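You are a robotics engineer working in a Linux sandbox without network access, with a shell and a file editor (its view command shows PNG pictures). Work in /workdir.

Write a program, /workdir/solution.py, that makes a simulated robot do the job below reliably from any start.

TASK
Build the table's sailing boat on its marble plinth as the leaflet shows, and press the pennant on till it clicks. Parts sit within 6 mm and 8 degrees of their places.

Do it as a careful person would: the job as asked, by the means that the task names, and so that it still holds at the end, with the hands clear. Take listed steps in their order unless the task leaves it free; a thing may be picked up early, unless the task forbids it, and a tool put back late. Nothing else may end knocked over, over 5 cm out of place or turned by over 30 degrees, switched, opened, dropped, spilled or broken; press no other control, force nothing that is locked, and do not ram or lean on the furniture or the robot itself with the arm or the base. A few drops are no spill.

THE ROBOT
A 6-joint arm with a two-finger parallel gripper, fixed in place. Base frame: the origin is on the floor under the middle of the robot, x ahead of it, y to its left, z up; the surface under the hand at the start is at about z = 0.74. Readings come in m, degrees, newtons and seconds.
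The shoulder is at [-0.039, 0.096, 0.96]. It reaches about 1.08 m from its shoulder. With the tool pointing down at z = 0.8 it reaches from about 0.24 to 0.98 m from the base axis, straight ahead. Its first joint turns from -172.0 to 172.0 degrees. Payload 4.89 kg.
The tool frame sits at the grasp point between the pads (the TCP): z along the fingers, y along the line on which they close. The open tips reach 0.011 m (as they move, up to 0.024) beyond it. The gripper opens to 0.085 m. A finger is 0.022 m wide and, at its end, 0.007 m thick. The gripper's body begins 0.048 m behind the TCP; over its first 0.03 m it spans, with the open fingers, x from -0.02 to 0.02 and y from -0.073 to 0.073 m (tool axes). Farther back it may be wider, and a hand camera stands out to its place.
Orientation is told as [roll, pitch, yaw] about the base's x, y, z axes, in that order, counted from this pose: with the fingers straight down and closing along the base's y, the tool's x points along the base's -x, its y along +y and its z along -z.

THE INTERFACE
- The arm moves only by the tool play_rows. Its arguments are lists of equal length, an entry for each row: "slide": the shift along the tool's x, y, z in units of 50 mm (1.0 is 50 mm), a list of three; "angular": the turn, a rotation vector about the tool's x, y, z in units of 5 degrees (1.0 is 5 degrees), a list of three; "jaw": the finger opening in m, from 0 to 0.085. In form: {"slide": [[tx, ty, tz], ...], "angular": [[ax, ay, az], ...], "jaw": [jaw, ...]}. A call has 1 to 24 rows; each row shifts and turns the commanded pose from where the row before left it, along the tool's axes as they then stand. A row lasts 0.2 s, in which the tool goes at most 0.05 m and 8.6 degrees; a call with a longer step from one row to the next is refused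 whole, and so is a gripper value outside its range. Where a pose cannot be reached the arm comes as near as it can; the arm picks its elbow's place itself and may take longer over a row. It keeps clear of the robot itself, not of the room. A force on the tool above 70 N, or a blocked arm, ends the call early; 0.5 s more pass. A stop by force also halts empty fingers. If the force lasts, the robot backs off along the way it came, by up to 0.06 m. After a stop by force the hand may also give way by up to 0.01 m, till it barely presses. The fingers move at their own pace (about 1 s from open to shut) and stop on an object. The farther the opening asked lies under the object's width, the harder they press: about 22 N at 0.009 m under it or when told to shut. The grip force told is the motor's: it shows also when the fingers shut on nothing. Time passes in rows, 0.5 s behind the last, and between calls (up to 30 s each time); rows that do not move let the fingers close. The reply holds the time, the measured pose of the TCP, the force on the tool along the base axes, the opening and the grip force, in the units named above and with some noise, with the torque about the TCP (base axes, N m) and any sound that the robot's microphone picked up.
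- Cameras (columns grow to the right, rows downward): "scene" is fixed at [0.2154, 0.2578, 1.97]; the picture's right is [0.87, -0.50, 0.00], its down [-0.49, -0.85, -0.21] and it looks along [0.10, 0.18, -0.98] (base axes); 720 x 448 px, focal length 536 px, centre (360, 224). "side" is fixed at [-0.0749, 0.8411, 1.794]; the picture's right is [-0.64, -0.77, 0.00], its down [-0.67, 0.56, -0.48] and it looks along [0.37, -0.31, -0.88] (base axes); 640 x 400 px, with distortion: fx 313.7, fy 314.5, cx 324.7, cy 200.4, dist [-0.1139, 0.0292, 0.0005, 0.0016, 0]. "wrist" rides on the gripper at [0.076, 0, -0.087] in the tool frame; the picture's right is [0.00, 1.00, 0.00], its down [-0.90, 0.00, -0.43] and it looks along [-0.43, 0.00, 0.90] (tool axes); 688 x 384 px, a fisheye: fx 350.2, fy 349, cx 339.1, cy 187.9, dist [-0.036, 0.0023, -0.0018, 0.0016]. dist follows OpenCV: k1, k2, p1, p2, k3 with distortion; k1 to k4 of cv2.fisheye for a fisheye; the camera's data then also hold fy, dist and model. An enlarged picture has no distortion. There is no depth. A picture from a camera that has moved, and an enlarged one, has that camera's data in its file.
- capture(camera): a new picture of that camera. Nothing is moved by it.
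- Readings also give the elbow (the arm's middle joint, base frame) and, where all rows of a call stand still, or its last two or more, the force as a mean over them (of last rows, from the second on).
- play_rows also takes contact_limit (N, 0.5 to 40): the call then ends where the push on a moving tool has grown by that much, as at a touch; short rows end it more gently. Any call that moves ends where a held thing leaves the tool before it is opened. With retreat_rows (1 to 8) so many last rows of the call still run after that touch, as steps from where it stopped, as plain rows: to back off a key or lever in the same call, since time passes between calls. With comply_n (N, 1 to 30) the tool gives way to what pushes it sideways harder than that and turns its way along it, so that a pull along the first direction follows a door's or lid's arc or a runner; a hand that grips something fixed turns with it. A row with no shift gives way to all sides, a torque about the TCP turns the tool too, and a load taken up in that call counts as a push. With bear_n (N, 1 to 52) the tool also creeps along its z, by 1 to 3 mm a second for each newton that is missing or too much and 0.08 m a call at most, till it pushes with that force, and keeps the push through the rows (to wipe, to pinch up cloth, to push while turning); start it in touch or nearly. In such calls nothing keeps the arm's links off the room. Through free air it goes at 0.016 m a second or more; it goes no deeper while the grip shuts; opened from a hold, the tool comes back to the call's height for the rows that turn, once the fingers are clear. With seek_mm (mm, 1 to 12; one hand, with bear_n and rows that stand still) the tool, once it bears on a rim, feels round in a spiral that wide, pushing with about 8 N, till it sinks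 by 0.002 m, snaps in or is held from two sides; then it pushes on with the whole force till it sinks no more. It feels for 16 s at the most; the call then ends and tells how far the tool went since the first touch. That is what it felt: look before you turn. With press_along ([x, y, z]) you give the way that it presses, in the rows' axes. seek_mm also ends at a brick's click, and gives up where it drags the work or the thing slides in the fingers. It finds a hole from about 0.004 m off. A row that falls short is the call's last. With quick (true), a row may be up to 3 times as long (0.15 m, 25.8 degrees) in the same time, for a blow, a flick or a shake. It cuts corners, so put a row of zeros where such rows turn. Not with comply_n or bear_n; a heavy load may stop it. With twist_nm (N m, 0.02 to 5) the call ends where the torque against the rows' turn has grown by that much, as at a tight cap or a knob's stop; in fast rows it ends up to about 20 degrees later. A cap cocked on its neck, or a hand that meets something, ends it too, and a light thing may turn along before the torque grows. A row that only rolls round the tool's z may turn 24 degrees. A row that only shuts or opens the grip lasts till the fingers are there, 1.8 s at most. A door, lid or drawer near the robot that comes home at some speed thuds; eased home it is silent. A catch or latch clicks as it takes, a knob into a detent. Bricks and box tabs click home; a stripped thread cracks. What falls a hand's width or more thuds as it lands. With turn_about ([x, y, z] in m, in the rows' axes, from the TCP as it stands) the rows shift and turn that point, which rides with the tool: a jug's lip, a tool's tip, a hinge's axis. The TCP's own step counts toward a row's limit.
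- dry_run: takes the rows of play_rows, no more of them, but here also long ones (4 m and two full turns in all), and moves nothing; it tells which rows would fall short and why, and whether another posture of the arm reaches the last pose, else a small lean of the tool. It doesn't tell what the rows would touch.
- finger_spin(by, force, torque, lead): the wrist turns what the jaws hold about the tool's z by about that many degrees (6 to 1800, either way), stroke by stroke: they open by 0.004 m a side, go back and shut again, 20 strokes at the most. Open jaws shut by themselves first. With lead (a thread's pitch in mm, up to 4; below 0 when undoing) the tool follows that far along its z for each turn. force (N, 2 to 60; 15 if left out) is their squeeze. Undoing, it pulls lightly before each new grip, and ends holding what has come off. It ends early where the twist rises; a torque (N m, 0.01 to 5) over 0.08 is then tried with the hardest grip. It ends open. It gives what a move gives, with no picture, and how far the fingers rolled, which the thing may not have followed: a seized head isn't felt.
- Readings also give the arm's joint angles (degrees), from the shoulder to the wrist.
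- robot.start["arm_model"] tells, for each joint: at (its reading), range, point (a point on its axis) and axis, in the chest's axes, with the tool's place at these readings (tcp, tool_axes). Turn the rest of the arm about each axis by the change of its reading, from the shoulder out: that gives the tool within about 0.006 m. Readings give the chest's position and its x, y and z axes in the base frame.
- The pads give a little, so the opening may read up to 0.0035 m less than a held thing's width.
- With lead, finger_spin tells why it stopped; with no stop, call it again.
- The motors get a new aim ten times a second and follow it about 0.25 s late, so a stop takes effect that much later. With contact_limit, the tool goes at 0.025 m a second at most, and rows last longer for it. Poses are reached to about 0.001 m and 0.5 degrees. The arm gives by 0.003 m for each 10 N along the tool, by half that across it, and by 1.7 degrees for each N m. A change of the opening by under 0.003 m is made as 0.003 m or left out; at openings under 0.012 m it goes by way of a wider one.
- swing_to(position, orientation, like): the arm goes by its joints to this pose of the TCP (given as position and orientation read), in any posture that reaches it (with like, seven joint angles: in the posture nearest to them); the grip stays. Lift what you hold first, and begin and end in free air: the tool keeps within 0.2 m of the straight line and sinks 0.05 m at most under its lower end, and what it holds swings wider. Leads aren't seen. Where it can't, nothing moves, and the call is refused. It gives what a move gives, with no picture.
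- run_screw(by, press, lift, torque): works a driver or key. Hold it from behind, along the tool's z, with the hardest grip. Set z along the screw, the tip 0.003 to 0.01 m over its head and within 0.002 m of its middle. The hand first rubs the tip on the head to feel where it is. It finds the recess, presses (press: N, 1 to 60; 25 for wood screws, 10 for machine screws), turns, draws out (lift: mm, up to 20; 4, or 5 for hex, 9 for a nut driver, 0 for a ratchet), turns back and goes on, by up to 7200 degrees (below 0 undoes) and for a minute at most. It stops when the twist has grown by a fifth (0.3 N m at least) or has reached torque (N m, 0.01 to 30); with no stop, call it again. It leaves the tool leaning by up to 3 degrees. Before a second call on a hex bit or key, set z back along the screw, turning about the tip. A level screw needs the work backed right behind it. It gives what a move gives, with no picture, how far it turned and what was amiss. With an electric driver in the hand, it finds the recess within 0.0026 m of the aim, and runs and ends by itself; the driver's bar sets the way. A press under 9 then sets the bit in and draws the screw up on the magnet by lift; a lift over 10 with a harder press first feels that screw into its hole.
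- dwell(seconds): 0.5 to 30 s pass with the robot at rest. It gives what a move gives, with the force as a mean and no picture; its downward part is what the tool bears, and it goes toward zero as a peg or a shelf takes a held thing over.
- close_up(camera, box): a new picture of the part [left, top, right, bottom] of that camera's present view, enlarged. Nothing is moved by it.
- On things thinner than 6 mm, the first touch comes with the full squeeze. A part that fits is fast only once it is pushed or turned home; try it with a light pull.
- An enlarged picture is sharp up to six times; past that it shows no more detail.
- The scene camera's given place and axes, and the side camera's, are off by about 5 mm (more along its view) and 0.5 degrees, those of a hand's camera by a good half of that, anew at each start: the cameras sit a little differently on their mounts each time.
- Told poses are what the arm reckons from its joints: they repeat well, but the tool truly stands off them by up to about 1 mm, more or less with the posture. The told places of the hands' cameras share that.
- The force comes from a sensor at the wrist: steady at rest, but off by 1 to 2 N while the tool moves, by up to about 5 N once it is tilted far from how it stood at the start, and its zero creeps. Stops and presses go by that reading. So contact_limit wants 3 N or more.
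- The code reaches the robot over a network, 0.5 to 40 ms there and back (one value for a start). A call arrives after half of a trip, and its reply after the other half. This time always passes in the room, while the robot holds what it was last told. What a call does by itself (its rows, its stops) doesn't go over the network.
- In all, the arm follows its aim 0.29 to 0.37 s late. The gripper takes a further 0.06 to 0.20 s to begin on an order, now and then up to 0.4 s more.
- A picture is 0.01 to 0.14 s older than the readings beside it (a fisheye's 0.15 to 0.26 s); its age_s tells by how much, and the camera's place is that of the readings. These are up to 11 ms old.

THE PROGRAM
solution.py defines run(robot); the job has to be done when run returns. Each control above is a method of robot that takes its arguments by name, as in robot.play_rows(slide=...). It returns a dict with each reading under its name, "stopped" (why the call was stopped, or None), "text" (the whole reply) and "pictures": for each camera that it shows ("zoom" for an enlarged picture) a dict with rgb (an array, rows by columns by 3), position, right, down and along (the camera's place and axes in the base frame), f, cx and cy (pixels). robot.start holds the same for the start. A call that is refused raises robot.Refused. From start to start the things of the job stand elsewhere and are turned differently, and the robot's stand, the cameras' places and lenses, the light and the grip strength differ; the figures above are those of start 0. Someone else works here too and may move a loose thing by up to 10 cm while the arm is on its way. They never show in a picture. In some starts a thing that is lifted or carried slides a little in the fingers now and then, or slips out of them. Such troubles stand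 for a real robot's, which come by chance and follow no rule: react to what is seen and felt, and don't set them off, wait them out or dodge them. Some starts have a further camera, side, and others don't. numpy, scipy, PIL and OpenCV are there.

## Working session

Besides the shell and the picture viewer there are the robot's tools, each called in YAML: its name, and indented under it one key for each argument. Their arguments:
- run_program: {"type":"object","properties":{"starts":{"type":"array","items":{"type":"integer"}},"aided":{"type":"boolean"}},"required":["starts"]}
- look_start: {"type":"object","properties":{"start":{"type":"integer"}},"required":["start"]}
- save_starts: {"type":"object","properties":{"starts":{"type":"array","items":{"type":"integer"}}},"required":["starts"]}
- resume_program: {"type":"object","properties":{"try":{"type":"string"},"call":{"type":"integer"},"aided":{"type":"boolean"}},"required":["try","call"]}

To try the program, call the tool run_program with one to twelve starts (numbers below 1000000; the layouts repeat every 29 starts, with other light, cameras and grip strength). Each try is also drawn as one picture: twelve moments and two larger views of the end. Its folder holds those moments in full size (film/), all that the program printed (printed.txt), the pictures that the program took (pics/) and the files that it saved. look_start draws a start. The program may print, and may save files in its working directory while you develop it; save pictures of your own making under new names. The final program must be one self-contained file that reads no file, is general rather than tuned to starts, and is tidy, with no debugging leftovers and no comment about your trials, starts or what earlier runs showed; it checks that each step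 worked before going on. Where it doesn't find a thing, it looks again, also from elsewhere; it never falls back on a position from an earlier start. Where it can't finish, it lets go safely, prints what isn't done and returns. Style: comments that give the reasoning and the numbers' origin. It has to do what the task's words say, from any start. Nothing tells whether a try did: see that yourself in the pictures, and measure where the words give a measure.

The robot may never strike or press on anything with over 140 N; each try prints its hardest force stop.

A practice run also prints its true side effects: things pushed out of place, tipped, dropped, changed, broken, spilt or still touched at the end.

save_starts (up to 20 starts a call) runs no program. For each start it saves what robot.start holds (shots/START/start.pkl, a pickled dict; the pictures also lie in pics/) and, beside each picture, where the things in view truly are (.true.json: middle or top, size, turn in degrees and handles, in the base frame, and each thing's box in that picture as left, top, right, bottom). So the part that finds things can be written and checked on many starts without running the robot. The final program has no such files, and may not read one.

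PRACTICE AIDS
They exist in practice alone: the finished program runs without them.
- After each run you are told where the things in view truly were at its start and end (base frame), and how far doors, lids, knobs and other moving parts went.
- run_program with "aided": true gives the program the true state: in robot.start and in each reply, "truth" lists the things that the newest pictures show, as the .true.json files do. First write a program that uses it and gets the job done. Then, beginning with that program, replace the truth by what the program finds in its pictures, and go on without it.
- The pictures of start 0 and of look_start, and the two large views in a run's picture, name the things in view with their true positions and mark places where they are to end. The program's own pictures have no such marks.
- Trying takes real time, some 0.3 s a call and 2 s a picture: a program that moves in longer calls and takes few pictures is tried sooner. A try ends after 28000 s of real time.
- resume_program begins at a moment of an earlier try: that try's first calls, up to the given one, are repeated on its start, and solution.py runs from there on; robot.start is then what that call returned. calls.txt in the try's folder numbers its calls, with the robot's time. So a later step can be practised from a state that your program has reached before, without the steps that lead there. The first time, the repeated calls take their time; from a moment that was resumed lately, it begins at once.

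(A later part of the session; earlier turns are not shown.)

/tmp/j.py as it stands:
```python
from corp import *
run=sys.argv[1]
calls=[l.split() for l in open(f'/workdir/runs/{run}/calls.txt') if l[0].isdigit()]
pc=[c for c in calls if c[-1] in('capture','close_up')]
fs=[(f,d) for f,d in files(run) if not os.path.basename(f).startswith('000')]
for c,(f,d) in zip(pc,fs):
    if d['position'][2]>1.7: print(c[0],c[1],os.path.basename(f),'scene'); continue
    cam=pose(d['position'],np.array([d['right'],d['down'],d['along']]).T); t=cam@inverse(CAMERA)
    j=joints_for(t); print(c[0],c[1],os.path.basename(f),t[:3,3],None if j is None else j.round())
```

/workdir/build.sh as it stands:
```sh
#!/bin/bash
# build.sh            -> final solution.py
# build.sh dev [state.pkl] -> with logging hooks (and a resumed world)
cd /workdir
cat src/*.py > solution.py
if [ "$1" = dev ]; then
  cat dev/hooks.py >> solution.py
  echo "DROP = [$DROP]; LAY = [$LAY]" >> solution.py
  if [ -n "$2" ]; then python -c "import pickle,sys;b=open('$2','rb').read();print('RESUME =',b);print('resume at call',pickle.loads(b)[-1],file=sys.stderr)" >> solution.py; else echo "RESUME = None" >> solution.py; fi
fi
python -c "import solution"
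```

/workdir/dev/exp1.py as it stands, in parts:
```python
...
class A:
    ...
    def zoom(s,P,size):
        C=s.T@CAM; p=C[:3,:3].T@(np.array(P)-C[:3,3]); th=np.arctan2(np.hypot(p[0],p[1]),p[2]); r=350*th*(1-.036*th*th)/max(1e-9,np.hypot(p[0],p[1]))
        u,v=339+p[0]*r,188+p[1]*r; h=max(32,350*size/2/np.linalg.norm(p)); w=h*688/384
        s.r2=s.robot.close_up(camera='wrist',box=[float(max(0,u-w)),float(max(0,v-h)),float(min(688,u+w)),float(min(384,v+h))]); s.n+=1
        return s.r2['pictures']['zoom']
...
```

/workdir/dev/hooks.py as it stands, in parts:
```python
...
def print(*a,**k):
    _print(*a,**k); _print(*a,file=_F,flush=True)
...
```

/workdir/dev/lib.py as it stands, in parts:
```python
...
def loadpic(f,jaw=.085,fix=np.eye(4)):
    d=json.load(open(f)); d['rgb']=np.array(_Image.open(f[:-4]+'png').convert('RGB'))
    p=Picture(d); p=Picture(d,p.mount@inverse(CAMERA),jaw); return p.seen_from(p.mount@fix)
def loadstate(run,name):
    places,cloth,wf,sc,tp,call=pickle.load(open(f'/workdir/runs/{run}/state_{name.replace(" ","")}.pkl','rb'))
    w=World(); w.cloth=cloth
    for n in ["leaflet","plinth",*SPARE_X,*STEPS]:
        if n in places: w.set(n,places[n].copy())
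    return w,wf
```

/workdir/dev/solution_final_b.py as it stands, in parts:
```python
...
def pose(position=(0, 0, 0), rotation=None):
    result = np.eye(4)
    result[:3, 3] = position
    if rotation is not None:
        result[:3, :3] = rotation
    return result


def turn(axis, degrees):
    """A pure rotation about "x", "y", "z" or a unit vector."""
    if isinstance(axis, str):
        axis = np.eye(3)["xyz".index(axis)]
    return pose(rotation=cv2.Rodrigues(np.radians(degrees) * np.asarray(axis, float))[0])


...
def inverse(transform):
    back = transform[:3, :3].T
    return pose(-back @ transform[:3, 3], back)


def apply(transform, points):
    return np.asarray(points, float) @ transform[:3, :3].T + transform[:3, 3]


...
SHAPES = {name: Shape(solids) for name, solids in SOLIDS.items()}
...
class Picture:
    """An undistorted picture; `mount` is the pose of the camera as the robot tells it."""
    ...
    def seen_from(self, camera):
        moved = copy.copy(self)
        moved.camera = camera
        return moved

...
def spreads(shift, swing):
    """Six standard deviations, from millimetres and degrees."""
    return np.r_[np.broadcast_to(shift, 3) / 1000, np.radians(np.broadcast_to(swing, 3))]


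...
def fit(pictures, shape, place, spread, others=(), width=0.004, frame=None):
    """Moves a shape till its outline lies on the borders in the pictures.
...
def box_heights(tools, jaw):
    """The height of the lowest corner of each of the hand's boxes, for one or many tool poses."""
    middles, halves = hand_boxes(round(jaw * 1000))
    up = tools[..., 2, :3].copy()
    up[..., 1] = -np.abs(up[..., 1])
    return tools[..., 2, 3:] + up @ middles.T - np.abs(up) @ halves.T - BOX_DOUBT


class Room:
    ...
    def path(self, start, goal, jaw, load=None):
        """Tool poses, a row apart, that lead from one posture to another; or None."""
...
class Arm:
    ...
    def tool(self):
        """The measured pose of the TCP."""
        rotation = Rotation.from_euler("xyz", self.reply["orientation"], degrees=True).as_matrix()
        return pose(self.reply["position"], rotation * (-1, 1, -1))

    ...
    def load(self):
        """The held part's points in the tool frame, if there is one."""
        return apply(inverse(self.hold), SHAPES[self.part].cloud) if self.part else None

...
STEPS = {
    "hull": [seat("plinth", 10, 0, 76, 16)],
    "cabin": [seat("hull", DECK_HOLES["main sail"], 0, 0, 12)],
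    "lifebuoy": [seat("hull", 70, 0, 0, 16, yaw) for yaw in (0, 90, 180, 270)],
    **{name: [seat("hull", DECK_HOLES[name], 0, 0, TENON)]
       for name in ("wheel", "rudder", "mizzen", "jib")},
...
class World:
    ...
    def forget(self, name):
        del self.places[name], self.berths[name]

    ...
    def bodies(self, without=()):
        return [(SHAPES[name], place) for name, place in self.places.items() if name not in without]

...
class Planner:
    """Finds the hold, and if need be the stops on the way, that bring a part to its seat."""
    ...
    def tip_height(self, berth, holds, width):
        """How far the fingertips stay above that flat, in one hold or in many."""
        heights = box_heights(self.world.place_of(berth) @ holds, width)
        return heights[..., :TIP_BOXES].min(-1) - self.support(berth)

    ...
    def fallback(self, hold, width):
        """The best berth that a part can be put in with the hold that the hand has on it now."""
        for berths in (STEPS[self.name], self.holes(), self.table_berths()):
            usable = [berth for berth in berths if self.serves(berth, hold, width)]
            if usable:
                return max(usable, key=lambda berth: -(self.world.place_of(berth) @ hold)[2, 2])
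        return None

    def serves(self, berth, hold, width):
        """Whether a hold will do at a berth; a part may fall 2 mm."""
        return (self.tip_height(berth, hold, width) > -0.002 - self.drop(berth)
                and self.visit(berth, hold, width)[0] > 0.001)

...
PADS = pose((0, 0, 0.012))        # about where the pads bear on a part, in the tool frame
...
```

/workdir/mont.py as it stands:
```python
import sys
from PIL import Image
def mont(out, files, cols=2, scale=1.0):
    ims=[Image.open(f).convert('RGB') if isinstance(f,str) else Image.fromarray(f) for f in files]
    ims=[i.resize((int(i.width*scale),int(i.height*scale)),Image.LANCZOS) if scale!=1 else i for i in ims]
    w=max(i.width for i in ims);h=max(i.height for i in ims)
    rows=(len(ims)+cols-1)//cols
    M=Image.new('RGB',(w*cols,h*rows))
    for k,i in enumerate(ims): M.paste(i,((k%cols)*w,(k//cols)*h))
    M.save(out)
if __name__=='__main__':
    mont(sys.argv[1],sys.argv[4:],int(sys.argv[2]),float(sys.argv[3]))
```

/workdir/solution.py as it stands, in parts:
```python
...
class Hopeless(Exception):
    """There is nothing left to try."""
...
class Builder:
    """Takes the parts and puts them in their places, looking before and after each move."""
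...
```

```bash
cd /workdir; cat src/40_fit.py src/45_search.py
```

```text
# --------------------------------------------------------------------------- fitting outlines

def tone(rgb):
    """Colours as two log ratios, which shadows hardly change, and a weakened brightness."""
    logs = np.log(np.asarray(rgb, np.float32) + 8)
    return np.stack([logs[..., 0] - logs[..., 1], logs[..., 2] - logs[..., 1],
                     0.35 * logs.mean(-1)], -1)


TONES = tone(list(PAINTS.values()))
PALE_WEIGHT = 0.4     # how much a border counts whose colours say nothing


class Picture:
    """An undistorted picture; `mount` is the pose of the camera as the robot tells it."""

    def __init__(self, data, tool=None, jaw=None):
        self.rgb = np.asarray(data["rgb"])[..., :3].astype(np.float32)
        axes = np.array([data["right"], data["down"], data["along"]], float).T
        self.mount = pose(data["position"], Rotation.from_matrix(axes).as_matrix())
        self.camera = self.mount
        self.focus = float(data["f"])
        # The told centre counts from the picture's corner, array indices from a pixel's middle.
        self.centre = np.array([data["cx"], data["cy"]], float) - 0.5
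        self.size = np.array(self.rgb.shape[1::-1])
        self.play = 0.0       # how far the camera may be from where it is thought to be
        self.hidden = np.zeros(self.rgb.shape[:2], bool)
        self.cloth = None     # the table's outline, for a camera that may look past it
        self.hand = [] if tool is None else [(hand_shape(round(jaw * 1000)), tool)]

    @property
    def eye(self):
        return self.camera[:3, 3]

    @cached_property
    def green(self):
        """The pixels that show the table's cloth."""
        tones = tone(cv2.blur(self.rgb, (3, 3)))
        return (tones[..., 0] < -0.08) & (tones[..., 1] < 0.02) & (tones[..., :2].sum(-1) < -0.25)

    def seen_from(self, camera):
        moved = copy.copy(self)
        moved.camera = camera
        return moved

    def reduced(self, scale):
        """The same picture with fewer pixels, and with its colour cast judged by the cloth."""
        small = copy.copy(self)
        small.rgb = cv2.resize(self.rgb, None, fx=scale, fy=scale, interpolation=cv2.INTER_AREA)
        small.size = np.array(small.rgb.shape[1::-1])
        small.hidden = cv2.resize(self.hidden.astype(np.float32), small.size,
                                  interpolation=cv2.INTER_AREA) > 0
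        small.focus, small.centre = self.focus * scale, (self.centre + 0.5) * scale - 0.5
        small.ceiling = np.full_like(small.rgb, 255)      # where each colour channel is cut off
        green = self.green & ~self.hidden
        if green.mean() > 0.03:       # shadows and glare are local, so the cloth nearby counts most
            cloth = cv2.resize(np.dstack([self.rgb * green[..., None], green]), (36, 36),
                               interpolation=cv2.INTER_AREA)
            cloth = cv2.GaussianBlur(cloth, (0, 0), 1.5) + 0.05 * cloth.mean((0, 1))
            balance = PAINTS["table"] / cv2.resize(cloth[..., :3] / cloth[..., 3:], small.size)
            small.rgb *= balance
            small.ceiling *= balance
        return small

    def project(self, points, camera=None):
        local = apply(inverse(self.camera if camera is None else camera), points)
        return local[..., :2] / np.maximum(local[..., 2:], 1e-4) * self.focus + self.centre

    def rays(self, pixels):
        flat = (np.asarray(pixels, float) - self.centre) / self.focus
        return unit(np.c_[flat, np.ones(len(flat))]) @ self.camera[:3, :3].T

    def at_height(self, pixels, height):
        """Where the rays through these pixels meet a level plane."""
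        rays = self.rays(pixels)
        return self.eye + rays * (height - self.eye[2]) / np.minimum(rays[:, 2:], -1e-3)

    def past_table(self, pixels):
        """Which of the pixels look past the table's edge, into a room of unknown colours."""
        if self.cloth is None:
            return np.zeros(len(pixels), bool)
        sides = ConvexHull(self.cloth).equations
        spots = self.at_height(pixels, TABLE)[:, :2]
        return np.any(spots @ sides[:, :2].T + sides[:, 2] > 0, axis=1)

    def contains(self, pixels, border=0):
        return np.all((pixels >= border) & (pixels <= self.size - 1 - border), axis=-1)

    def sample(self, pixels, image=None):
        """Colours at a two-dimensional array of pixel places."""
        return cv2.remap(self.rgb if image is None else image, pixels.astype(np.float32), None,
                         cv2.INTER_LINEAR, borderMode=cv2.BORDER_REPLICATE)

    def trace(self, pixels, bodies):
        return trace(self.eye, self.rays(pixels), bodies)


def trace(eye, rays, bodies):
    """What rays meet among (shape, place) pairs: the distance, the body, its solid, its paint."""
    reach = np.full(len(rays), np.inf)
    body, solid = np.full(len(rays), -1), np.zeros(len(rays), int)
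    paint = np.full(len(rays), PAINT["table"])
    for number, (shape, place) in enumerate(bodies):
        far, which = shape.cast(apply(inverse(place), eye), rays @ place[:3, :3])
        nearer = far < reach
        reach[nearer], body[nearer], solid[nearer] = far[nearer], number, which[nearer]
        paint[nearer] = shape.paints[which[nearer]]
    return reach, body, solid, paint


def in_sight(eye, points, bodies):
    """The share of the points that none of the bodies hides."""
    reach = trace(eye, unit(points - eye), bodies)[0]
    return float(np.mean(reach > np.linalg.norm(points - eye, axis=1) - 0.002))


class Outline:
    """Points on the visible paint borders of a shape, and where one picture shows them."""

    def __init__(self, picture, shape, place, others=(), count=500):
        self.picture = picture
        edges = shape.rim(apply(inverse(place), picture.eye))
        ends = apply(place, shape.corners[edges[:, :2]])
        in_front = np.all((ends - picture.eye) @ picture.camera[:3, 2] > 0.01, axis=1)
        edges, ends = edges[in_front], ends[in_front]
        flat = picture.project(ends)
        lengths = np.minimum(np.linalg.norm(flat[:, 1] - flat[:, 0], axis=1), 3000) + 1e-9
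        total = np.r_[0, np.cumsum(lengths)]
        self.spacing = np.clip(total[-1] / (2 * count), 2.0, 8.0)
        marks = np.arange(1.0, total[-1], self.spacing)
        index = np.searchsorted(total, marks) - 1
        share = ((marks - total[index]) / lengths[index])[:, None]
        edges, flat = edges[index], flat[index]
        points = shape.corners[edges[:, 0]] * (1 - share) + shape.corners[edges[:, 1]] * share
        pixels = picture.project(apply(place, points))
        normals = unit(flat[:, 1] - flat[:, 0])[:, ::-1] * (1, -1)

        # A ray to each side of a point tells whether it is in sight, and between which paints.
        keep = picture.contains(pixels, 4)
        keep[keep] = ~picture.hidden[tuple(pixels[keep].astype(int).T[::-1])]
        edges, share, points, pixels, normals = (
            array[keep] for array in (edges, share, points, pixels, normals))
        bodies = [(shape, place), *others, *picture.hand]
        sides = [picture.trace(pixels + 1.2 * sign * normals, bodies) for sign in (-1, 1)]
        own = [(body == 0) & (solid == edges[:, 4]) for _, body, solid, _ in sides]
        normals[own[1]] *= -1
        inside = shape.paints[edges[:, 4]]
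        outside = np.where(own[1], sides[0][3], sides[1][3])
        beyond = np.where(own[1], sides[0][0], sides[1][0])
        distance = np.linalg.norm(apply(place, points) - picture.eye, axis=1)
        contrast = TONES[outside] - TONES[inside]
        unknown = (outside == PAINT["table"]) & picture.past_table(pixels)
        if unknown.any():
            beside = (pixels + normals * (0.002 * picture.focus / distance)[:, None])[unknown]
            contrast[unknown] = tone(picture.sample(beside[None])[0]) - TONES[inside[unknown]]
        # Wood before wood shows only by its shading, and only where there is a gap behind it.
        faint = np.linalg.norm(contrast, axis=1) < 0.2
        keep = ((own[0] != own[1]) & (outside != PAINT["hand"])
                & (beyond > distance + np.where(faint, 0.004, -0.0012)))
        self.edges, self.share, self.points = edges[keep], share[keep], points[keep]
        self.pixels, self.normals = pixels[keep], normals[keep]
        self.contrast, self.faint = contrast[keep], faint[keep]
        self.scale = distance[keep] / picture.focus
        lengthwise = np.argmax(shape.high - shape.low)
        self.station = ((self.points - shape.low) / (shape.high - shape.low))[:, lengthwise]
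        self.found = self.pixels
        self.weight = np.zeros(len(self.points))

    def search(self, width):
        """Looks for each border up to `width` metres to either side of where it should be."""
        count = len(self.points)
        if count == 0:
            return self
        span = max(3.0, width / np.median(self.scale))
        step = max(0.5, span / 40)
        offsets = np.arange(-span - 3, span + 3.01, step)
        lines = self.pixels[:, None] + offsets[:, None] * self.normals[:, None]
        along = (self.normals[:, ::-1] * (1, -1))[:, None]
        colours = sum(self.picture.sample(lines + k * along) for k in (-1.5, 0, 1.5)) / 3
        colours = gaussian_filter1d(colours, max(1.0, 0.7 / step), axis=1, mode="nearest")
        lag = max(1, round(1.5 / step))
        change = tone(np.roll(colours, -lag, 1)) - tone(np.roll(colours, lag, 1))
        change[(np.abs(offsets) > span) | ~self.picture.contains(lines, 2)] = 0
        size = np.maximum(np.linalg.norm(self.contrast, axis=1), 0.2)
        match = np.einsum("nsc,nc->ns", change, self.contrast / size[:, None] ** 2)
        # Glare and deep shadow take a border's colours. Right at its place, any strong one will do.
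        narrow = width <= 0.001
        pale = self.faint | (narrow & (match.max(1) < 0.2))
        strong = np.where(self.faint, 0.2, 0.6)[:, None]
        match[pale] = (np.linalg.norm(change, axis=2) / strong)[pale]
        score = np.minimum(match, 0.35 + 0.3 * match) * (1 - 0.6 * (offsets / span) ** 2)
        rows, best = np.arange(count), np.clip(score.argmax(1), 2 * lag, len(offsets) - 2 * lag - 1)

        # Ratios shift a blurred border toward its dark side; the plain colours' slope does not.
        jump = unit(colours[rows, best + lag] - colours[rows, best - lag])
        slope = np.einsum("nsc,nc->ns", np.gradient(colours, axis=1), jump)
        peak = np.where(np.abs(np.arange(len(offsets)) - best[:, None]) <= lag, slope, -1).argmax(1)
        peak = np.clip(peak, 1, len(offsets) - 2)
        before, top, after = (slope[rows, peak + k] for k in (-1, 0, 1))
        fine = np.clip((after - before) / np.maximum(2 * (2 * top - before - after), 1e-6), -1, 1)
        self.found = self.pixels + (offsets[peak] + fine * step)[:, None] * self.normals
        self.weight = np.clip((match[rows, best] - 0.1) / 0.25, 0, 1)
        self.weight[pale] *= PALE_WEIGHT * narrow
        return self

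    def across(self):
        """For each point, how nearly its border runs across the main run of the clear ones."""
        normals = self.normals[~self.faint]
        return (self.normals @ np.linalg.eigh(normals.T @ normals)[1][:, 0]) ** 2

    def misfit(self, place, camera=None):
        """How far, in metres, each point lies off its border with the shape at this place."""
        pixels = self.picture.project(apply(place, self.points), camera)
        return np.sum((pixels - self.found) * self.normals, axis=1) * self.scale


def refine(outlines, misfits, step, spread, width):
    """Robust least squares: the step that makes `misfits(step)` small, given its prior spread."""
    weight = np.concatenate([outline.weight for outline in outlines])
    tolerance = np.maximum(width / 5, np.concatenate([outline.scale for outline in outlines]) / 2)
    # Neighbouring points err alike, so eight of them count as one reading, good to 0.1 mm at best.
    weight = weight / 8 / np.maximum(tolerance, 1e-4) ** 2
    for _ in range(3):
        misfit = misfits(step)
        slopes = np.array([misfits(step + 1e-6 * way) - misfit for way in np.eye(len(step))]) / 1e-6
        weighted = slopes * weight / (1 + (misfit / tolerance) ** 2) ** 2
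        step = step - np.linalg.solve(weighted @ slopes.T + np.diag(spread ** -2.0),
                                      weighted @ misfit + step / spread ** 2)
    return step


def narrowing(width):
    """Search widths from the given one down to 0.6 mm; the first is used twice, to get near."""
    return np.r_[width, np.geomspace(width, 0.0006, 1 + int(np.ceil(np.log2(width / 0.0006))))]


def spreads(shift, swing):
    """Six standard deviations, from millimetres and degrees."""
    return np.r_[np.broadcast_to(shift, 3) / 1000, np.radians(np.broadcast_to(swing, 3))]


GOOD_FIT = 0.45       # true fits bear out 0.6 to 0.95 of an outline, false ones under 0.35
SOME_DOUBT = 0.4      # more than this is rare for a true fit
MUCH_DOUBT = 0.6      # more than this says that a thing is not where it was fitted


class Fit(namedtuple("Fit", "place support doubt proof")):
    """A fitted place, with how far the pictures speak for it and against it (each 0 to 1).

    `proof` is the length of outline that was found, less the length that is missing.
    """

    @property
    def merit(self):
        return self.support - self.doubt

    @property
    def sound(self):
        return self.support > GOOD_FIT and self.doubt < MUCH_DOUBT


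def fit(pictures, shape, place, spread, others=(), width=0.004, frame=None):
    """Moves a shape till its outline lies on the borders in the pictures.

    `spread` tells how far it may be expected to move, along and about the axes of `frame` (the
    base axes at the shape's middle, if none is given).
    """
    frame = pose(apply(place, shape.middle)) if frame is None else frame
    local = inverse(frame) @ place
    step = np.zeros(8)        # the last two numbers shift a camera within its play

    def unpack(trial):
        return frame @ nudge(trial) @ local, [
            picture.camera @ pose(np.r_[trial[6:], 0] * picture.play) for picture in pictures]

    def misfits(trial):
        moved, cameras = unpack(trial)
        return np.concatenate([one.misfit(moved, camera) for one, camera in zip(outlines, cameras)])

    for reach in narrowing(width):
        place, cameras = unpack(step)
        outlines = [Outline(picture.seen_from(camera), shape, place, others).search(reach)
                    for picture, camera in zip(pictures, cameras)]
        step = refine(outlines, misfits, step, np.r_[spread, 1, 1], reach)
    return Fit(unpack(step)[0], *judge(outlines, misfits(step)))


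def judge(outlines, misfit):
    """The shares of the clear outline points that were found where they belong, and were not.

    A handful of points proves nothing either way. Long sides match wherever a thing lies along
    them, and the wheel's rim however it is turned. So the doubt is also taken among the few
    borders that run across the long sides, and in either end of the shape alone.
    """
    clear = np.concatenate([~outline.faint for outline in outlines])
    scale = np.concatenate([outline.scale for outline in outlines])
    weight = np.concatenate([outline.weight for outline in outlines])
    found = weight * (np.abs(misfit) < np.maximum(0.0004, scale))
    missing = np.maximum(0, 1 - found / PALE_WEIGHT)
    across = np.concatenate([outline.across() for outline in outlines])
    station = np.concatenate([outline.station for outline in outlines])
    groups = clear * np.array([clear, 2 * across, station < 1 / 3, station > 2 / 3])
    length = np.concatenate([outline.spacing * outline.scale for outline in outlines])
    return (found @ clear / (clear.sum() + 10), np.max(groups @ missing / (groups.sum(1) + 10)),
            (1 - 2 * missing) @ (clear * length))


def calibrate(pictures, bodies, camera_spread, body_spread=None):
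    """Finds how a camera truly sits on its mount, from its pictures of well-known shapes.

    With `body_spread`, the first body's place is refined too. Returns the camera's correction
    and that body's fit.
    """
    shape, start = bodies[0]
    frame = pose(apply(start, shape.middle))
    # Each picture may be off by a little of its own, as the arm's told poses are.
    spread = np.r_[camera_spread, spreads(1e-6, 1e-6) if body_spread is None else body_spread,
                   np.tile(spreads(0.3, 0.04), len(pictures))]
    step = np.zeros(len(spread))

    def unpack(trial):
        correction, move, *own = map(nudge, trial.reshape(-1, 6))
        places = [frame @ move @ inverse(frame) @ start] + [place for _, place in bodies[1:]]
        return places, [picture.mount @ correction @ one for picture, one in zip(pictures, own)]

    def misfits(trial):
        places, cameras = unpack(trial)
        return np.concatenate([outline.misfit(places[body], cameras[view])
                               for outline, (view, body) in zip(outlines, pairs)])

    pairs = list(np.ndindex(len(pictures), len(bodies)))
    for reach in narrowing(0.016):
        places, cameras = unpack(step)
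        moved = [(body[0], place) for body, place in zip(bodies, places)]
        for picture, camera in zip(pictures, cameras):
            picture.camera = camera
        outlines = [Outline(pictures[view], *moved[body], moved[:body] + moved[body + 1:])
                    .search(reach) for view, body in pairs]
        step = refine(outlines, misfits, step, spread, reach)
    return nudge(step[:6]), Fit(unpack(step)[0][0], *judge(outlines, misfits(step)))


# --------------------------------------------------------------------------- searching

TONE_SPREAD = np.array([0.11, 0.12, 0.16])      # how much a paint's tone varies with the light


class Evidence:
    """How much better each paint explains each pixel than the things that are known already."""

    def __init__(self, picture, known, radius, distance):
        # About 22 pixels to a thing's radius show its form and keep the search quick.
        self.picture = picture.reduced(min(1.0, 22 * distance / picture.focus / radius))
        columns, rows = self.picture.size
        pixels = np.indices((columns, rows)).T.reshape(-1, 2)
        bodies = [*known, *picture.hand]
        _, body, _, paint = self.picture.trace(pixels, bodies)
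        paint = paint.reshape(rows, columns)
        # Nothing is read from the hand, nor from the leaflet, whose drawings show the very parts.
        unread = [k for k, (other, _) in enumerate(bodies) if other is SHAPES["leaflet"]]
        blind = np.isin(body, unread).reshape(rows, columns) | (paint == PAINT["hand"])
        self.seen = ~(grown(blind, 1) | self.picture.hidden)

        tones, ceiling = tone(self.picture.rgb), self.picture.ceiling

        def likeness(colours):
            return np.exp(-0.5 * np.sum(((tones - tone(colours)) / TONE_SPREAD) ** 2, -1) ** 0.7)

        # A bright side that is overexposed loses its colour, so it is compared as it would show.
        colours = np.array(list(PAINTS.values()))
        overexposed = np.any(self.picture.rgb > 0.96 * ceiling, axis=2)
        match = np.array([likeness(colour) for colour in colours], np.float32)
        for one, colour in zip(match[1:], colours[1:]):
            np.maximum(one, overexposed * likeness(np.minimum(1.4 * colour, ceiling)), out=one)
        # A known thing's border may lie a pixel or two off, so its paint counts a little farther.
        expected = [match[k] * grown(paint == k, 2) for k in np.unique(paint)]
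        expected = np.max([match[PAINT["table"]], *expected], 0)
        self.gain = (match - expected) * self.seen
        self.strange = np.maximum(self.gain[:-1].max(0), 0)

    def stencil(self, shape, place, zoom=2):
        """The paints that the shape shows at a place (-1 for none), and the first pixel's place."""
        points = apply(place, shape.corners)
        pixels = self.picture.project(points)
        first = np.floor(pixels.min(0)).astype(int) - 4
        size = np.minimum(np.ceil(pixels.max(0)).astype(int) + 5 - first, 400)
        canvas = np.zeros(size[::-1] * zoom, np.uint8)
        corners = np.split(((pixels - first) * zoom * 8).clip(0, 1e5).astype(np.int32),
                           shape.first_corner[1:])
        for k in np.argsort(np.maximum.reduceat(points[:, 2], shape.first_corner)):     # top last
            outline = cv2.convexHull(corners[k])
            cv2.fillConvexPoly(canvas, outline, int(shape.paints[k]) + 1, shift=3)
        return canvas[::zoom, ::zoom].astype(int) - 1, first

    def scores(self, shape, place, reach):
        """The score for each shift of the shape by up to `reach` pixels, and the pixels it shows.

        A pixel counts for the shape if its paint explains it. Unexplained pixels close round the
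        shape count against it, since it then covers only a piece of something else.
        """
        paints, first = self.stencil(shape, place)
        covered = paints >= 0
        layers = [(self.gain[k], paints == k) for k in np.unique(paints[covered])]
        layers.append((self.strange, -0.7 * (grown(covered, 3) & ~grown(covered, 1))))
        first, size = first - reach, np.array(paints.shape[::-1]) + 2 * reach
        total = sum(cv2.matchTemplate(window(layer, first, size), mask.astype(np.float32),
                                      cv2.TM_CCORR) for layer, mask in layers)
        return total, window(self.seen, first + reach, size - 2 * reach)[covered]

    def presence(self, shape, place, reach=1):
        """The mean score of the shape's visible pixels, and the share of them that is visible.

        The score is 0.3 to 0.7 where the thing is, and negative over bare cloth.
        """
        total, seen = self.scores(shape, place, reach)
        return float(total.max() / (seen.sum() + 5)), float(seen.mean())

    def shows_paint(self, shape):
        """Whether there is enough unexplained paint of the shape's colours to be a part of it."""
        return np.sum(self.gain[np.unique(shape.paints)].max(0) > 0.25) > 40

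    def spots(self, shape, count):
        """The pixels round which most of the shape's paints are found."""
        found = np.maximum(self.gain[np.unique(shape.paints)].max(0), 0)
        radius = shape.radius * self.picture.focus / (self.picture.eye[2] - TABLE)
        found = cv2.GaussianBlur(found, (0, 0), radius / 3)
        peaks = []
        for _ in range(count):
            pixel = cv2.minMaxLoc(found)[3]
            peaks.append(pixel)
            cv2.circle(found, pixel, int(radius) + 1, 0, -1)
        return np.array(peaks)

    def search(self, shape, rests, spot, reach, step):
        """Tries the shape near a spot on its support, lying in each way and at each heading.

        Returns (score, place) pairs.
        """
        picture, found = self.picture, []
        reach = int(reach * picture.focus / np.linalg.norm(spot - picture.eye)) + 2
        for rest in rests:
            for yaw in range(0, 360, step):
                place = pose(spot) @ turn("z", yaw) @ rest
                _, score, _, shift = cv2.minMaxLoc(self.scores(shape, place, reach)[0])
                middle = apply(place, shape.middle)
                moved = picture.at_height([picture.project(middle) + shift - reach], middle[2])[0]
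                found.append((score, shifted(place, moved - middle)))
        return found


def search_in_space(evidences, shape, spot, reach):
    """Tries a shape near a spot at any turn, in views from several sides: (score, place) pairs."""
    found = []
    for rotation in Rotation.random(1500, 0).as_matrix():       # one within 20 degrees of any turn
        place = pose(spot, rotation) @ pose(-shape.middle)
        total, across, pulls = 0.0, [], []
        for evidence in evidences:
            picture = evidence.picture
            pixels = int(reach * picture.focus / np.linalg.norm(spot - picture.eye)) + 1
            _, score, _, shift = cv2.minMaxLoc(evidence.scores(shape, place, pixels)[0])
            ray = picture.rays([picture.project(spot) + shift - pixels])[0]
            total += score
            across.append(np.eye(3) - np.outer(ray, ray))
            pulls.append(across[-1] @ picture.eye)
        middle = np.linalg.solve(sum(across), sum(pulls))       # where the rays come nearest
        miss = np.linalg.norm(across[0] @ middle - pulls[0])
        found.append((total / (1 + (miss / 0.005) ** 2), shifted(place, middle - spot)))
    return found


def leading(found, shape, count, apart=25):
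    """The best-scoring places, leaving out those that differ little from a better one."""
    kept = []
    for _, place in sorted(found, key=itemgetter(0), reverse=True):
        centred = place @ pose(shape.middle)
        gaps = [difference(centred, other @ pose(shape.middle)) for other in kept]
        if all(shift > shape.radius / 2 or swing > apart for shift, swing in gaps):
            kept.append(place)
            if len(kept) == count:
                break
    return kept


def grown(mask, pixels):
    return cv2.dilate(mask.astype(np.uint8), np.ones((2 * pixels + 1,) * 2, np.uint8)) > 0


def window(image, first, size):
    """A piece of an image, with zeros where it lies outside."""
    shift = np.array([[1, 0, -first[0]], [0, 1, -first[1]]], np.float32)
    return cv2.warpAffine(image.astype(np.float32, copy=False), shift, tuple(map(int, size)),
                          flags=cv2.INTER_NEAREST)


def arm_cover(joints):
    """Balls that enclose the robot but for its fingers: their middles and radii."""
    tool, links = posture(joints)
    middles, radii = arm_balls(links)
    boxes, halves = (array[5:] for array in hand_boxes(0))      # all but the fingers
    column = SHOULDER - np.outer(np.arange(0, 0.3, 0.1), UP)
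    return (np.vstack([middles, column, apply(tool, boxes)]),
            np.r_[radii, [0.1] * len(column), np.linalg.norm(halves, axis=1).clip(0, 0.05)] + 0.01)


def arm_mask(picture, joints):
    """The pixels of a fixed camera's picture that the robot may hide."""
    mask = np.zeros(picture.hidden.shape, np.uint8)
    for middle, radius in zip(*arm_cover(joints)):
        away = middle - picture.eye
        depth = away @ picture.camera[:3, 2]
        if depth > 0.1:       # a ball looks larger toward the picture's edge
            size = radius * picture.focus * np.linalg.norm(away) / depth ** 2
            cv2.circle(mask, tuple(map(int, picture.project(middle))), int(size), 1, -1)
    return mask > 0


def table_outline(picture):
    """The corners of the cloth as far as a fixed camera's picture shows it."""
    green = cv2.morphologyEx((picture.green & ~picture.hidden).astype(np.uint8), cv2.MORPH_OPEN,
                             np.ones((5, 5), np.uint8))
    _, labels, sizes, _ = cv2.connectedComponentsWithStats(green)
    areas = sizes[1:, cv2.CC_STAT_AREA]
    large = 1 + np.flatnonzero(areas > 0.15 * areas.max())       # the arm may cut the cloth in two
    return cv2.convexHull(cv2.findNonZero(np.isin(labels, large).astype(np.uint8)))[:, 0]
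```

```bash
cd /workdir/runs/058_start176/pics; python - <<'E'
import sys; sys.path.insert(0,'/workdir')
from mont import mont
from PIL import Image
import numpy as np
fs=['045','150','165','169','178','183','201','216','416','838']
ims=[np.array(Image.open(f+'_zoom.png').convert('RGB').resize((380,380))) for f in fs]
mont('/tmp/m.png',ims,5)
E
```

```text
(no output)
```

View /tmp/m.png

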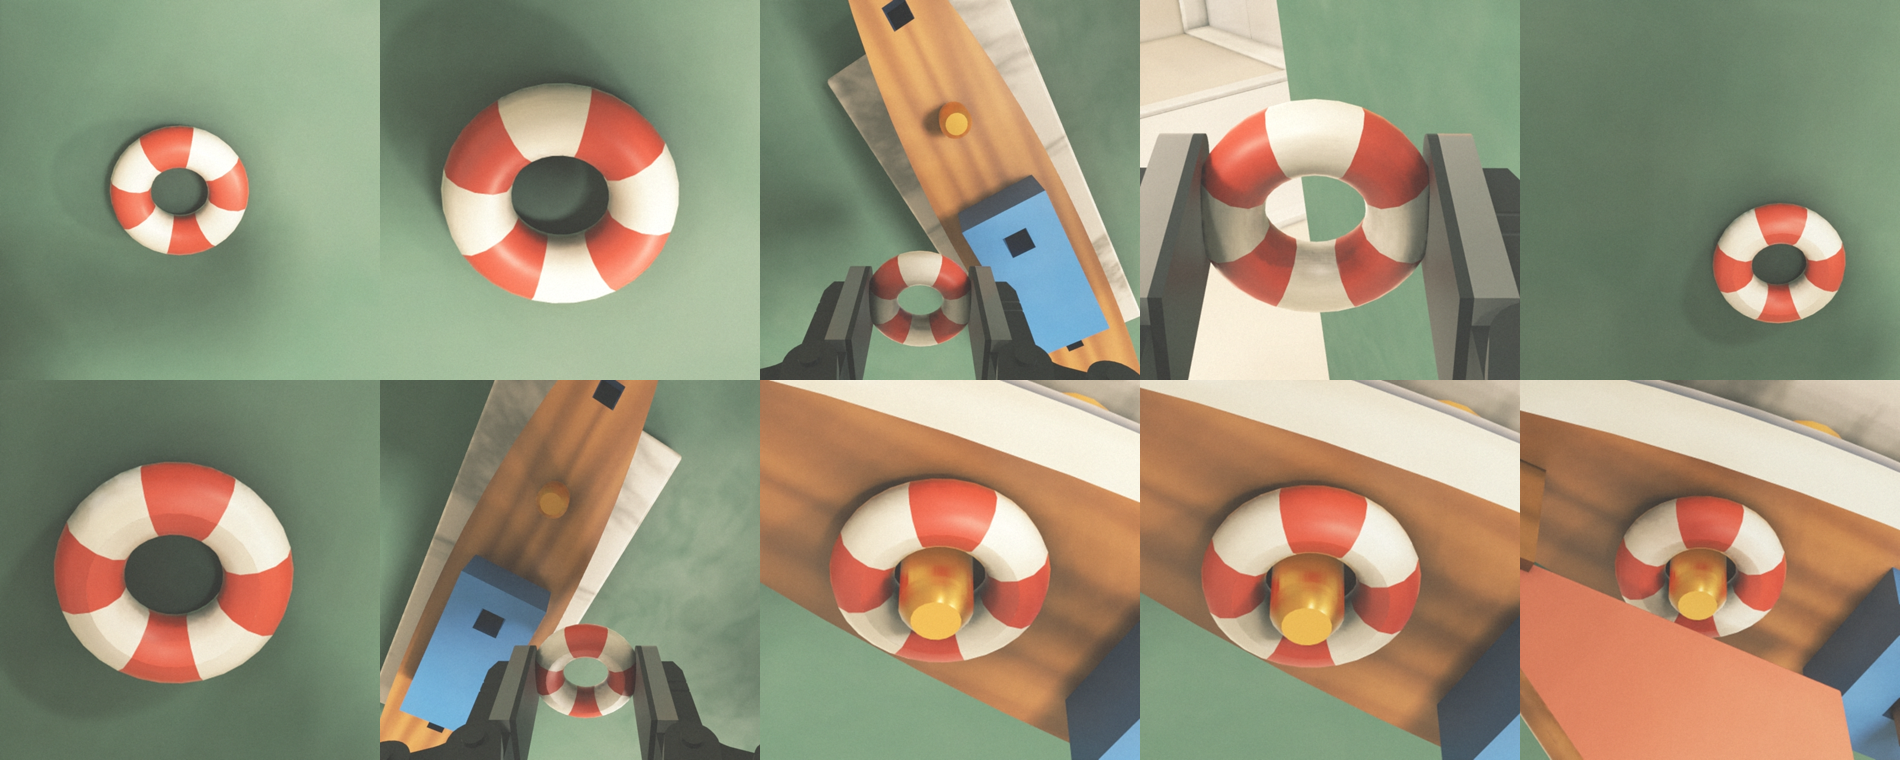

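```bash
cd /workdir/dev; PYTHONPATH=.:$PYTHONPATH python /tmp/j.py 058_start164 | sed -n 18,60p | grep -n "0.4[67]. *0.41" ; cd /workdir; python - <<'E'
import sys,glob,json; sys.path.insert(0,'/workdir')
from mont import mont
from PIL import Image
import numpy as np
ref=json.load(open('runs/058_start176/pics/216_zoom.json'))
best=min((f for f in glob.glob('runs/058_start164/pics/*zoom.json')),key=lambda f:np.linalg.norm(np.array(json.load(open(f))['position'])-ref['position'])+np.linalg.norm(np.array(json.load(open(f))['along'])-ref['along']))
print(best,json.load(open(best)),ref)
fs=['runs/058_start176/pics/216_zoom.png',best[:-4]+'png','runs/058_start176/pics/170_zoom.png']
mont('/tmp/m.png',[np.array(Image.open(f).convert('RGB').resize((560,560))) for f in fs],3)
E
sed -n 66,73p src/25_parts.py
```

```text
9:166 275.8 193_zoom.json [0.476 0.417 0.9  ] [ 27.  16. 114. 140.  79. -47.]
43:453 706.0 494_zoom.json [0.475 0.415 0.901] [ 27.  16. 114. 140.  79. -47.]
runs/058_start164/pics/193_zoom.json {'position': [0.4511, 0.3245, 0.9645], 'right': [-0.9662, 0.258, -0.0002], 'down': [0.1961, 0.7351, 0.649], 'along': [0.1676, 0.627, -0.7608], 'f': 2053.2, 'cx': 339.3, 'cy': 352.1, 'age_s': 0.247} {'position': [0.4512, 0.3248, 0.9654], 'right': [-0.9654, 0.2607, 0.0034], 'down': [0.2002, 0.7327, 0.6504], 'along': [0.1671, 0.6286, -0.7595], 'f': 2050.5, 'cx': 345.7, 'cy': 360.8, 'age_s': 0.175}
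    "plinth": plinth_solids(),
    "hull": hull_solids(),
    "cabin": [(box((-62, 16), (-18, 18), (0, 20)), "blue"), (round_hole(-44, -0.05, 4.4), "hole")]
    + [(square_hole(0, 0, z, 10.3), "hole") for z in (20, -0.05)],
    "lifebuoy": [(piece + (0, 0, 5.3), "white" if k // 3 % 2 else "red")
                 for k, piece in enumerate(ring_pieces(12.75, 5.3, 24, 14))],
    "wheel": wheel_solids(),
    "rudder": [tenon(-0.4), (rounded_box((-34, 8), (-6, 6), (-0.4, 15), 1.4), "wood"),
```

View /tmp/m.png

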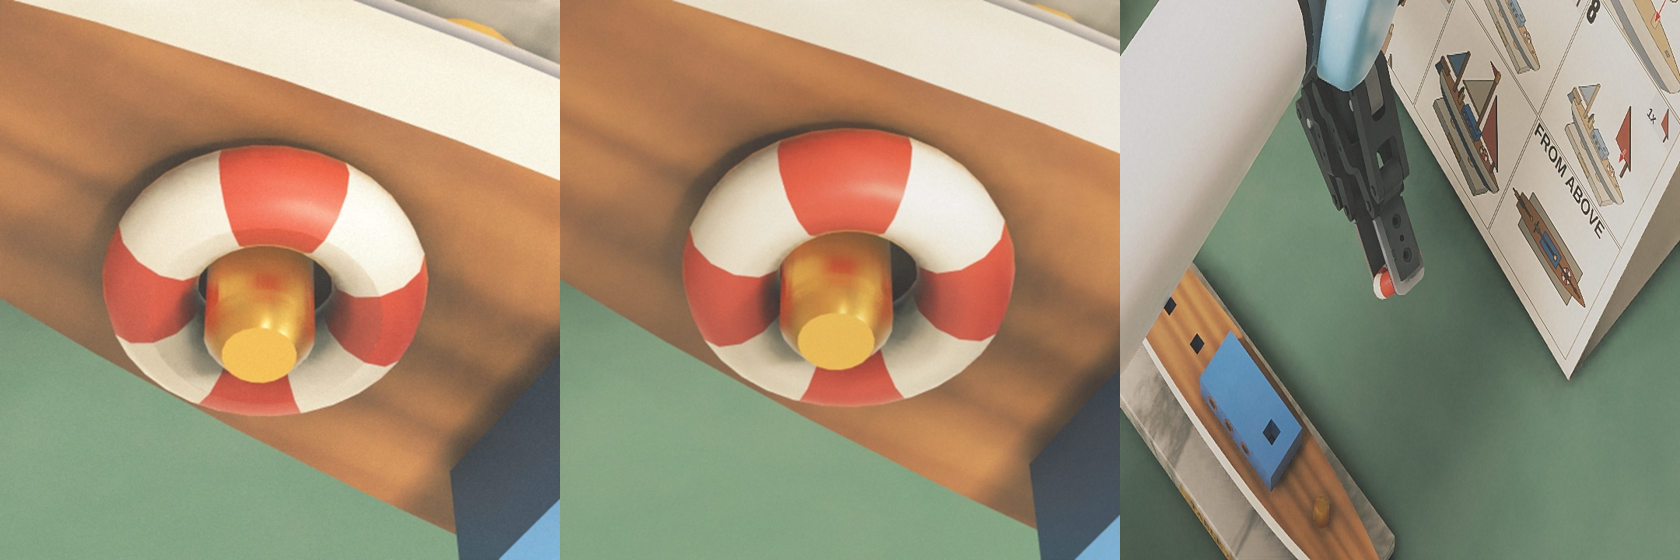

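```bash
cd /workdir; ./build.sh dev; cat >> solution.py <<'E'
_b=Builder.build
def _bb(s,name,aboard=True):
    if name=='wheel': raise Hopeless('test ends here')
    return _b(s,name,aboard)
Builder.build=_bb
E
python -c "import solution"
```

```text
(no output)
```

run_program:
  starts: [176]
  aided: true

```text
start 176: the program ran to its end; ended at 319 s after 180 calls; force stops 0; side effects: none; picture: runs/059_start176/film.png
truly, at the start (base frame, m): boat hull middle [0.504, 0.626, 0.771], turned 142.0 degrees; blue cabin middle [0.855, 0.225, 0.75], turned -46.0 degrees; red lifebuoy middle [0.095, 0.646, 0.745], turned 3.0 degrees; steering wheel middle [0.0, 0.766, 0.748], turned -171.0 degrees; boat rudder middle [0.392, 0.204, 0.746], turned 153.0 degrees; blue mizzen sail middle [0.204, 0.7, 0.816], turned -48.0 degrees; orange jib sail middle [0.653, 0.332, 0.83], turned -41.0 degrees; white main sail middle [0.242, 0.762, 0.846], turned -48.0 degrees; red pennant middle [0.633, 0.257, 0.781], turned -41.0 degrees; sail block middle [0.21, 0.746, 0.755], turned -48.0 degrees
truly, at the end (base frame, m): boat hull middle [0.434, 0.491, 0.801], turned -45.0 degrees; blue cabin middle [0.429, 0.497, 0.826], turned -45.0 degrees; red lifebuoy middle [0.483, 0.443, 0.822], turned 45.0 degrees; steering wheel middle [0.0, 0.766, 0.748], turned -171.0 degrees; boat rudder middle [0.392, 0.204, 0.746], turned 153.0 degrees; blue mizzen sail middle [0.204, 0.7, 0.816], turned -48.0 degrees; orange jib sail middle [0.653, 0.332, 0.83], turned -41.0 degrees; white main sail middle [0.242, 0.762, 0.846], turned -48.0 degrees; red pennant middle [0.633, 0.257, 0.781], turned -41.0 degrees
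Trying again, as the lifebuoy was not as it had been seen.
Not done, as test ends here. Not in place: wheel, rudder, mizzen, jib, main sail, pennant.
```

```bash
cd /workdir; cp dev/solution_final_b.py solution.py; grep -n "build lifebuoy" -A150 runs/059_start176/log.txt | grep -v "^[0-9]*-\[.*\] *\. " | cut -c1-230 | head -120
```

```text
189:[121   230] build lifebuoy
190-[121   230]  refresh
191-[122   230]  presence asse 0.61/0.3, asse 0.70/0.5, asse 0.69/1.0, life 0.36/1.0, rudd 0.61/1.0, whee 0.37/1.0
192-[122   230]  pick lifebuoy
193-[122   230]   route
194-[122   230]   route -> hull w 0.036 tcp [-0.   -0.   25.91] z [ 0.  0. -1.] 0.2s
195-[126   240]   fit#80 lifebuoy q=0.00 d=0.97 moved [0. 0. 0.] [0. 0. 0.] err [ 58.04 -69.88   0.95]
196-[126   240]   relocate lifebuoy
197-[126   240]    measure lifebuoy 0.008
198-[134   252]     fit#81 lifebuoy q=0.00 d=0.98 moved [0. 0. 0.] [0. 0. 0.] err [ 58.04 -69.88   0.95]
199-[134   252]    measure -> False
200-[134   252]    identify lifebuoy
201-[137   255]     fit#82 lifebuoy q=0.00 d=0.97 moved [0. 0. 0.] [0. 0. 0.] err [ 10.95 -85.21   0.17]
202-[137   255]     presence life -0.41/1.0
203-[137   255]     fit#83 lifebuoy q=0.00 d=0.97 moved [0. 0. 0.] [0. 0. 0.] err [ 10.95 -85.21   0.17]
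204-[137   255]     presence life -0.40/1.0
205-[137   255]     fit#84 lifebuoy q=0.00 d=0.97 moved [0. 0. 0.] [0. 0. 0.] err [ 10.95 -85.21   0.17]
206-[137   255]     presence life -0.42/1.0
207-[137   255]     fit#85 lifebuoy q=0.00 d=0.97 moved [0. 0. 0.] [0. 0. 0.] err [ 10.95 -85.21   0.17]
208-[137   255]     presence life -0.41/1.0
209-[137   255]     fit#86 lifebuoy q=0.00 d=0.97 moved [0. 0. 0.] [0. 0. 0.] err [ 10.95 -85.21   0.17]
210-[137   255]    presence life -0.43/1.0, life -0.40/1.0
211-[137   255]    identify -> False
212-[137   255]    find lifebuoy
213-[140   259]     identify lifebuoy
214-[143   264]      fit#87 lifebuoy q=0.92 d=0.01 moved [-0.57 -0.38  0.68] [ 0.44 -0.51  1.61] err [-1.41  0.94  0.85]
215-[143   264]      presence life 0.37/1.0
216-[143   264]      fit#88 lifebuoy q=0.92 d=0.01 moved [0.83 0.13 0.72] [0.48 0.33 1.59] err [-1.39  0.97  0.89]
217-[143   264]      presence life 0.36/1.0
218-[143   264]      fit#89 lifebuoy q=0.92 d=0.01 moved [-0.39  0.56  0.67] [-0.58 -0.37  1.58] err [-1.4   0.94  0.84]
219-[143   264]      presence life 0.36/1.0
220-[143   264]      fit#90 lifebuoy q=0.91 d=0.02 moved [-0.15  0.79  0.66] [-0.35  0.52  1.59] err [-1.41  0.94  0.83]
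221-[143   264]      presence life 0.36/1.0
222-[143   264]      fit#91 lifebuoy q=0.45 d=0.47 moved [-0.54  0.05  0.37] [ 0.84 -1.53  0.04] err [-1.44  0.88  0.54]
223-[143   264]     presence life 0.14/1.0, life 0.36/1.0
224-[143   264]     identify -> True
225-Trying again, as the lifebuoy was not as it had been seen.
226-[143   264]  refresh
227-[144   264]  presence asse 0.60/1.0, asse 0.58/0.7, asse 0.73/1.0, life 0.00/0.0, rudd 0.60/1.0, whee 0.00/0.0
228-[144   264]  pick lifebuoy
229-[144   264]   route
230-[144   264]   route -> hull w 0.036 tcp [-0.   -0.   25.91] z [ 0.  0. -1.] 0.2s
231-[148   272]   fit#92 lifebuoy q=0.92 d=0.02 moved [0.45 0.15 0.38] [0.19 0.8  0.05] err [-1.25  0.42  1.22]
232-[148   272]   grasp 0.036
235-[157   282]    feel [-0.4  -0.41  0.38] [ 34.  716.4 766.7] 0.048
236-[160   286]   feel [-0.27  0.05 -0.42] [ 34.  716.4 775.2] 0.0336
237-[162   288]   feel [-0.5  -0.63 -0.51] [ 33.9 716.2 787. ] 0.0336
238-[162   288]  take_aim 0.35
239-[165   294]   fit#93 lifebuoy q=0.92 d=0.03 moved [0.06 0.05 0.61] [0.05 0.   8.5 ] err [0.14 0.5  0.81]
240-[165   294]   fit#94 hull q=0.88 d=0.06 moved [ 0.42 -0.23 -0.16] [0.   0.   0.09] err [-0.68  1.21 -0.48]
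241-[165   294]  take_aim -> True
242-[165   294]  lower
243-[166   296]   enter 0.016 -0.0015429978429781005
246-[173   306]   enter -> True
247-[173   306]  lower -> True
248-[173   306]  release
249-[175   309]   measure lifebuoy
250-[179   316]    fit#95 lifebuoy q=0.86 d=0.06 moved [-1.14 -0.79  1.87] [ 0.64  0.11 -0.16] err [-1.48 -0.06  0.56]
251-[179   316]   measure -> True
252-[179   316] DONE lifebuoy [-1.14 -0.79  1.87] [ 0.64  0.11 -0.16] cpu 54 pics 36
253-Not done, as test ends here. Not in place: wheel, rudder, mizzen, jib, main sail, pennant.
254-[180   319] aim off [2.11 0.31] [-28.5   3.1  95.1  98.   89.9 -47.2]
255-[180   319] end cpu 54.06866835 pics 36
```

```bash
cd /workdir/dev; cat > /tmp/b.py <<'E'
from corp import *
places,cloth,wf,sc,tp,call=pickle.load(open('/workdir/runs/059_start176/state_lifebuoy.pkl','rb'))
w,_=loadstate('059_start176','lifebuoy'); w.forget('lifebuoy')
D='/workdir/runs/058_start176/pics/'
sh=SHAPES['lifebuoy']
hold=pose((0,0,.02591))@turn('y',180)
for k,scene in (('165',None),('169','170')):
    p=loadpic(D+k+'_zoom.json',.0336,wf); p.cloth=cloth; tool=p.hand[0][1]; pics=[p]
    if scene:
        d=json.load(open(D+scene+'_zoom.json')); d['rgb']=np.array(_Image.open(D+scene+'_zoom.png').convert('RGB')) if False else np.array(__import__('PIL.Image').Image.open(D+scene+'_zoom.png').convert('RGB'))
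        q=Picture(d,tool,.0336).seen_from(sc); q.play=.002; pics.append(q)
    pads=tool@PADS; res=[]
    for swing in (0,-8,8,-18,18,-32,32,-55,55):
      for yaw in (0,22,45,67):
        h=turn('z',yaw)@hold
        pl=pads@turn('y',swing)@inverse(h@PADS)
        f=fit(pics,sh,pl,spreads((4,.5,4),(3,6,6)),w.bodies(),.008,pads)
        n=(inverse(tool)@f.place)[:3,2]; m=apply(inverse(tool)@f.place,sh.middle)
        res.append((round(f.merit,2),round(f.support,2),swing,yaw,round(np.degrees(np.arctan2(n[0],-n[2])),1),(m*1000).round(1),f))
    res.sort(key=lambda r:-r[0])
    print(k); [print(r[:-1]) for r in res[:7]]
    if scene:
        best=res[0][-1]; h=inverse(best.place)@tool; P=Planner(w,'lifebuoy')
        print('serves',[P.serves(b,h,.0336) for b in STEPS['lifebuoy']], 'tip',P.tip_height(STEPS['lifebuoy'][0],h,.0336),'fallback',P.fallback(h,.0336))
        load=apply(inverse(h),sh.cloud)
        for lean in (0,-30,30,-55,55):
            t=turn('y',180+lean); pts=apply(t,load); print(lean,'fall',round(1000*(pts[:,2].mean()-min(pts[:,2].min(),box_heights(t,0).min()-.003)),1),'up',(t@inverse(h))[2,2].round(2))
E
PYTHONPATH=.:$PYTHONPATH python /tmp/b.py; sed -n 143,152p ../runs/058_start176/calls.txt
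```

```text
165
(np.float64(0.86), np.float64(0.89), 0, 67, np.float64(-0.6), array([-0.1,  0. , 15.4]))
(np.float64(0.85), np.float64(0.89), 8, 67, np.float64(-0.7), array([-0.1,  0. , 15.4]))
(np.float64(0.83), np.float64(0.88), -8, 67, np.float64(-0.6), array([-0.1,  0. , 15.4]))
(np.float64(0.56), np.float64(0.74), -18, 67, np.float64(2.4), array([-1.2,  0. , 17.1]))
(np.float64(0.45), np.float64(0.54), 8, 22, np.float64(-0.7), array([-0. ,  0. , 15.3]))
(np.float64(0.13), np.float64(0.48), 0, 22, np.float64(1.8), array([-0.8, -0. , 16.5]))
(np.float64(0.04), np.float64(0.46), -8, 22, np.float64(2.7), array([-1.2, -0. , 17.2]))
169
(np.float64(0.9), np.float64(0.92), -18, 67, np.float64(-0.5), array([ 0.2,  0. , 15.2]))
(np.float64(0.88), np.float64(0.92), 8, 67, np.float64(-0.9), array([ 0.3,  0. , 15. ]))
(np.float64(0.87), np.float64(0.91), 0, 67, np.float64(-0.8), array([ 0.3,  0. , 15.1]))
(np.float64(0.87), np.float64(0.91), -8, 67, np.float64(-0.7), array([ 0.2,  0. , 15.1]))
(np.float64(0.34), np.float64(0.49), 0, 22, np.float64(-0.6), array([ 0.3,  0. , 15. ]))
(np.float64(0.32), np.float64(0.48), 8, 22, np.float64(-1.2), array([ 0.2,  0. , 15.3]))
(np.float64(0.26), np.float64(0.65), 18, 67, np.float64(-4.7), array([-0. ,  0. , 16.2]))
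serves [np.False_, np.False_, np.False_, np.False_] tip -0.002543173117934394 fallback None
0 fall 11.2 up 1.0
-30 fall 15.5 up 0.87
30 fall 15.7 up 0.86
-55 fall 38.0 up 0.58
55 fall 16.9 up 0.57
143 263.5 s close_up
144 263.6 s close_up
145 267.1 s play_rows
146 269.3 s play_rows
147 271.3 s play_rows
148 273.3 s play_rows
149 276.0 s play_rows
150 277.0 s dwell
151 277.0 s close_up
152 277.6 s capture
```

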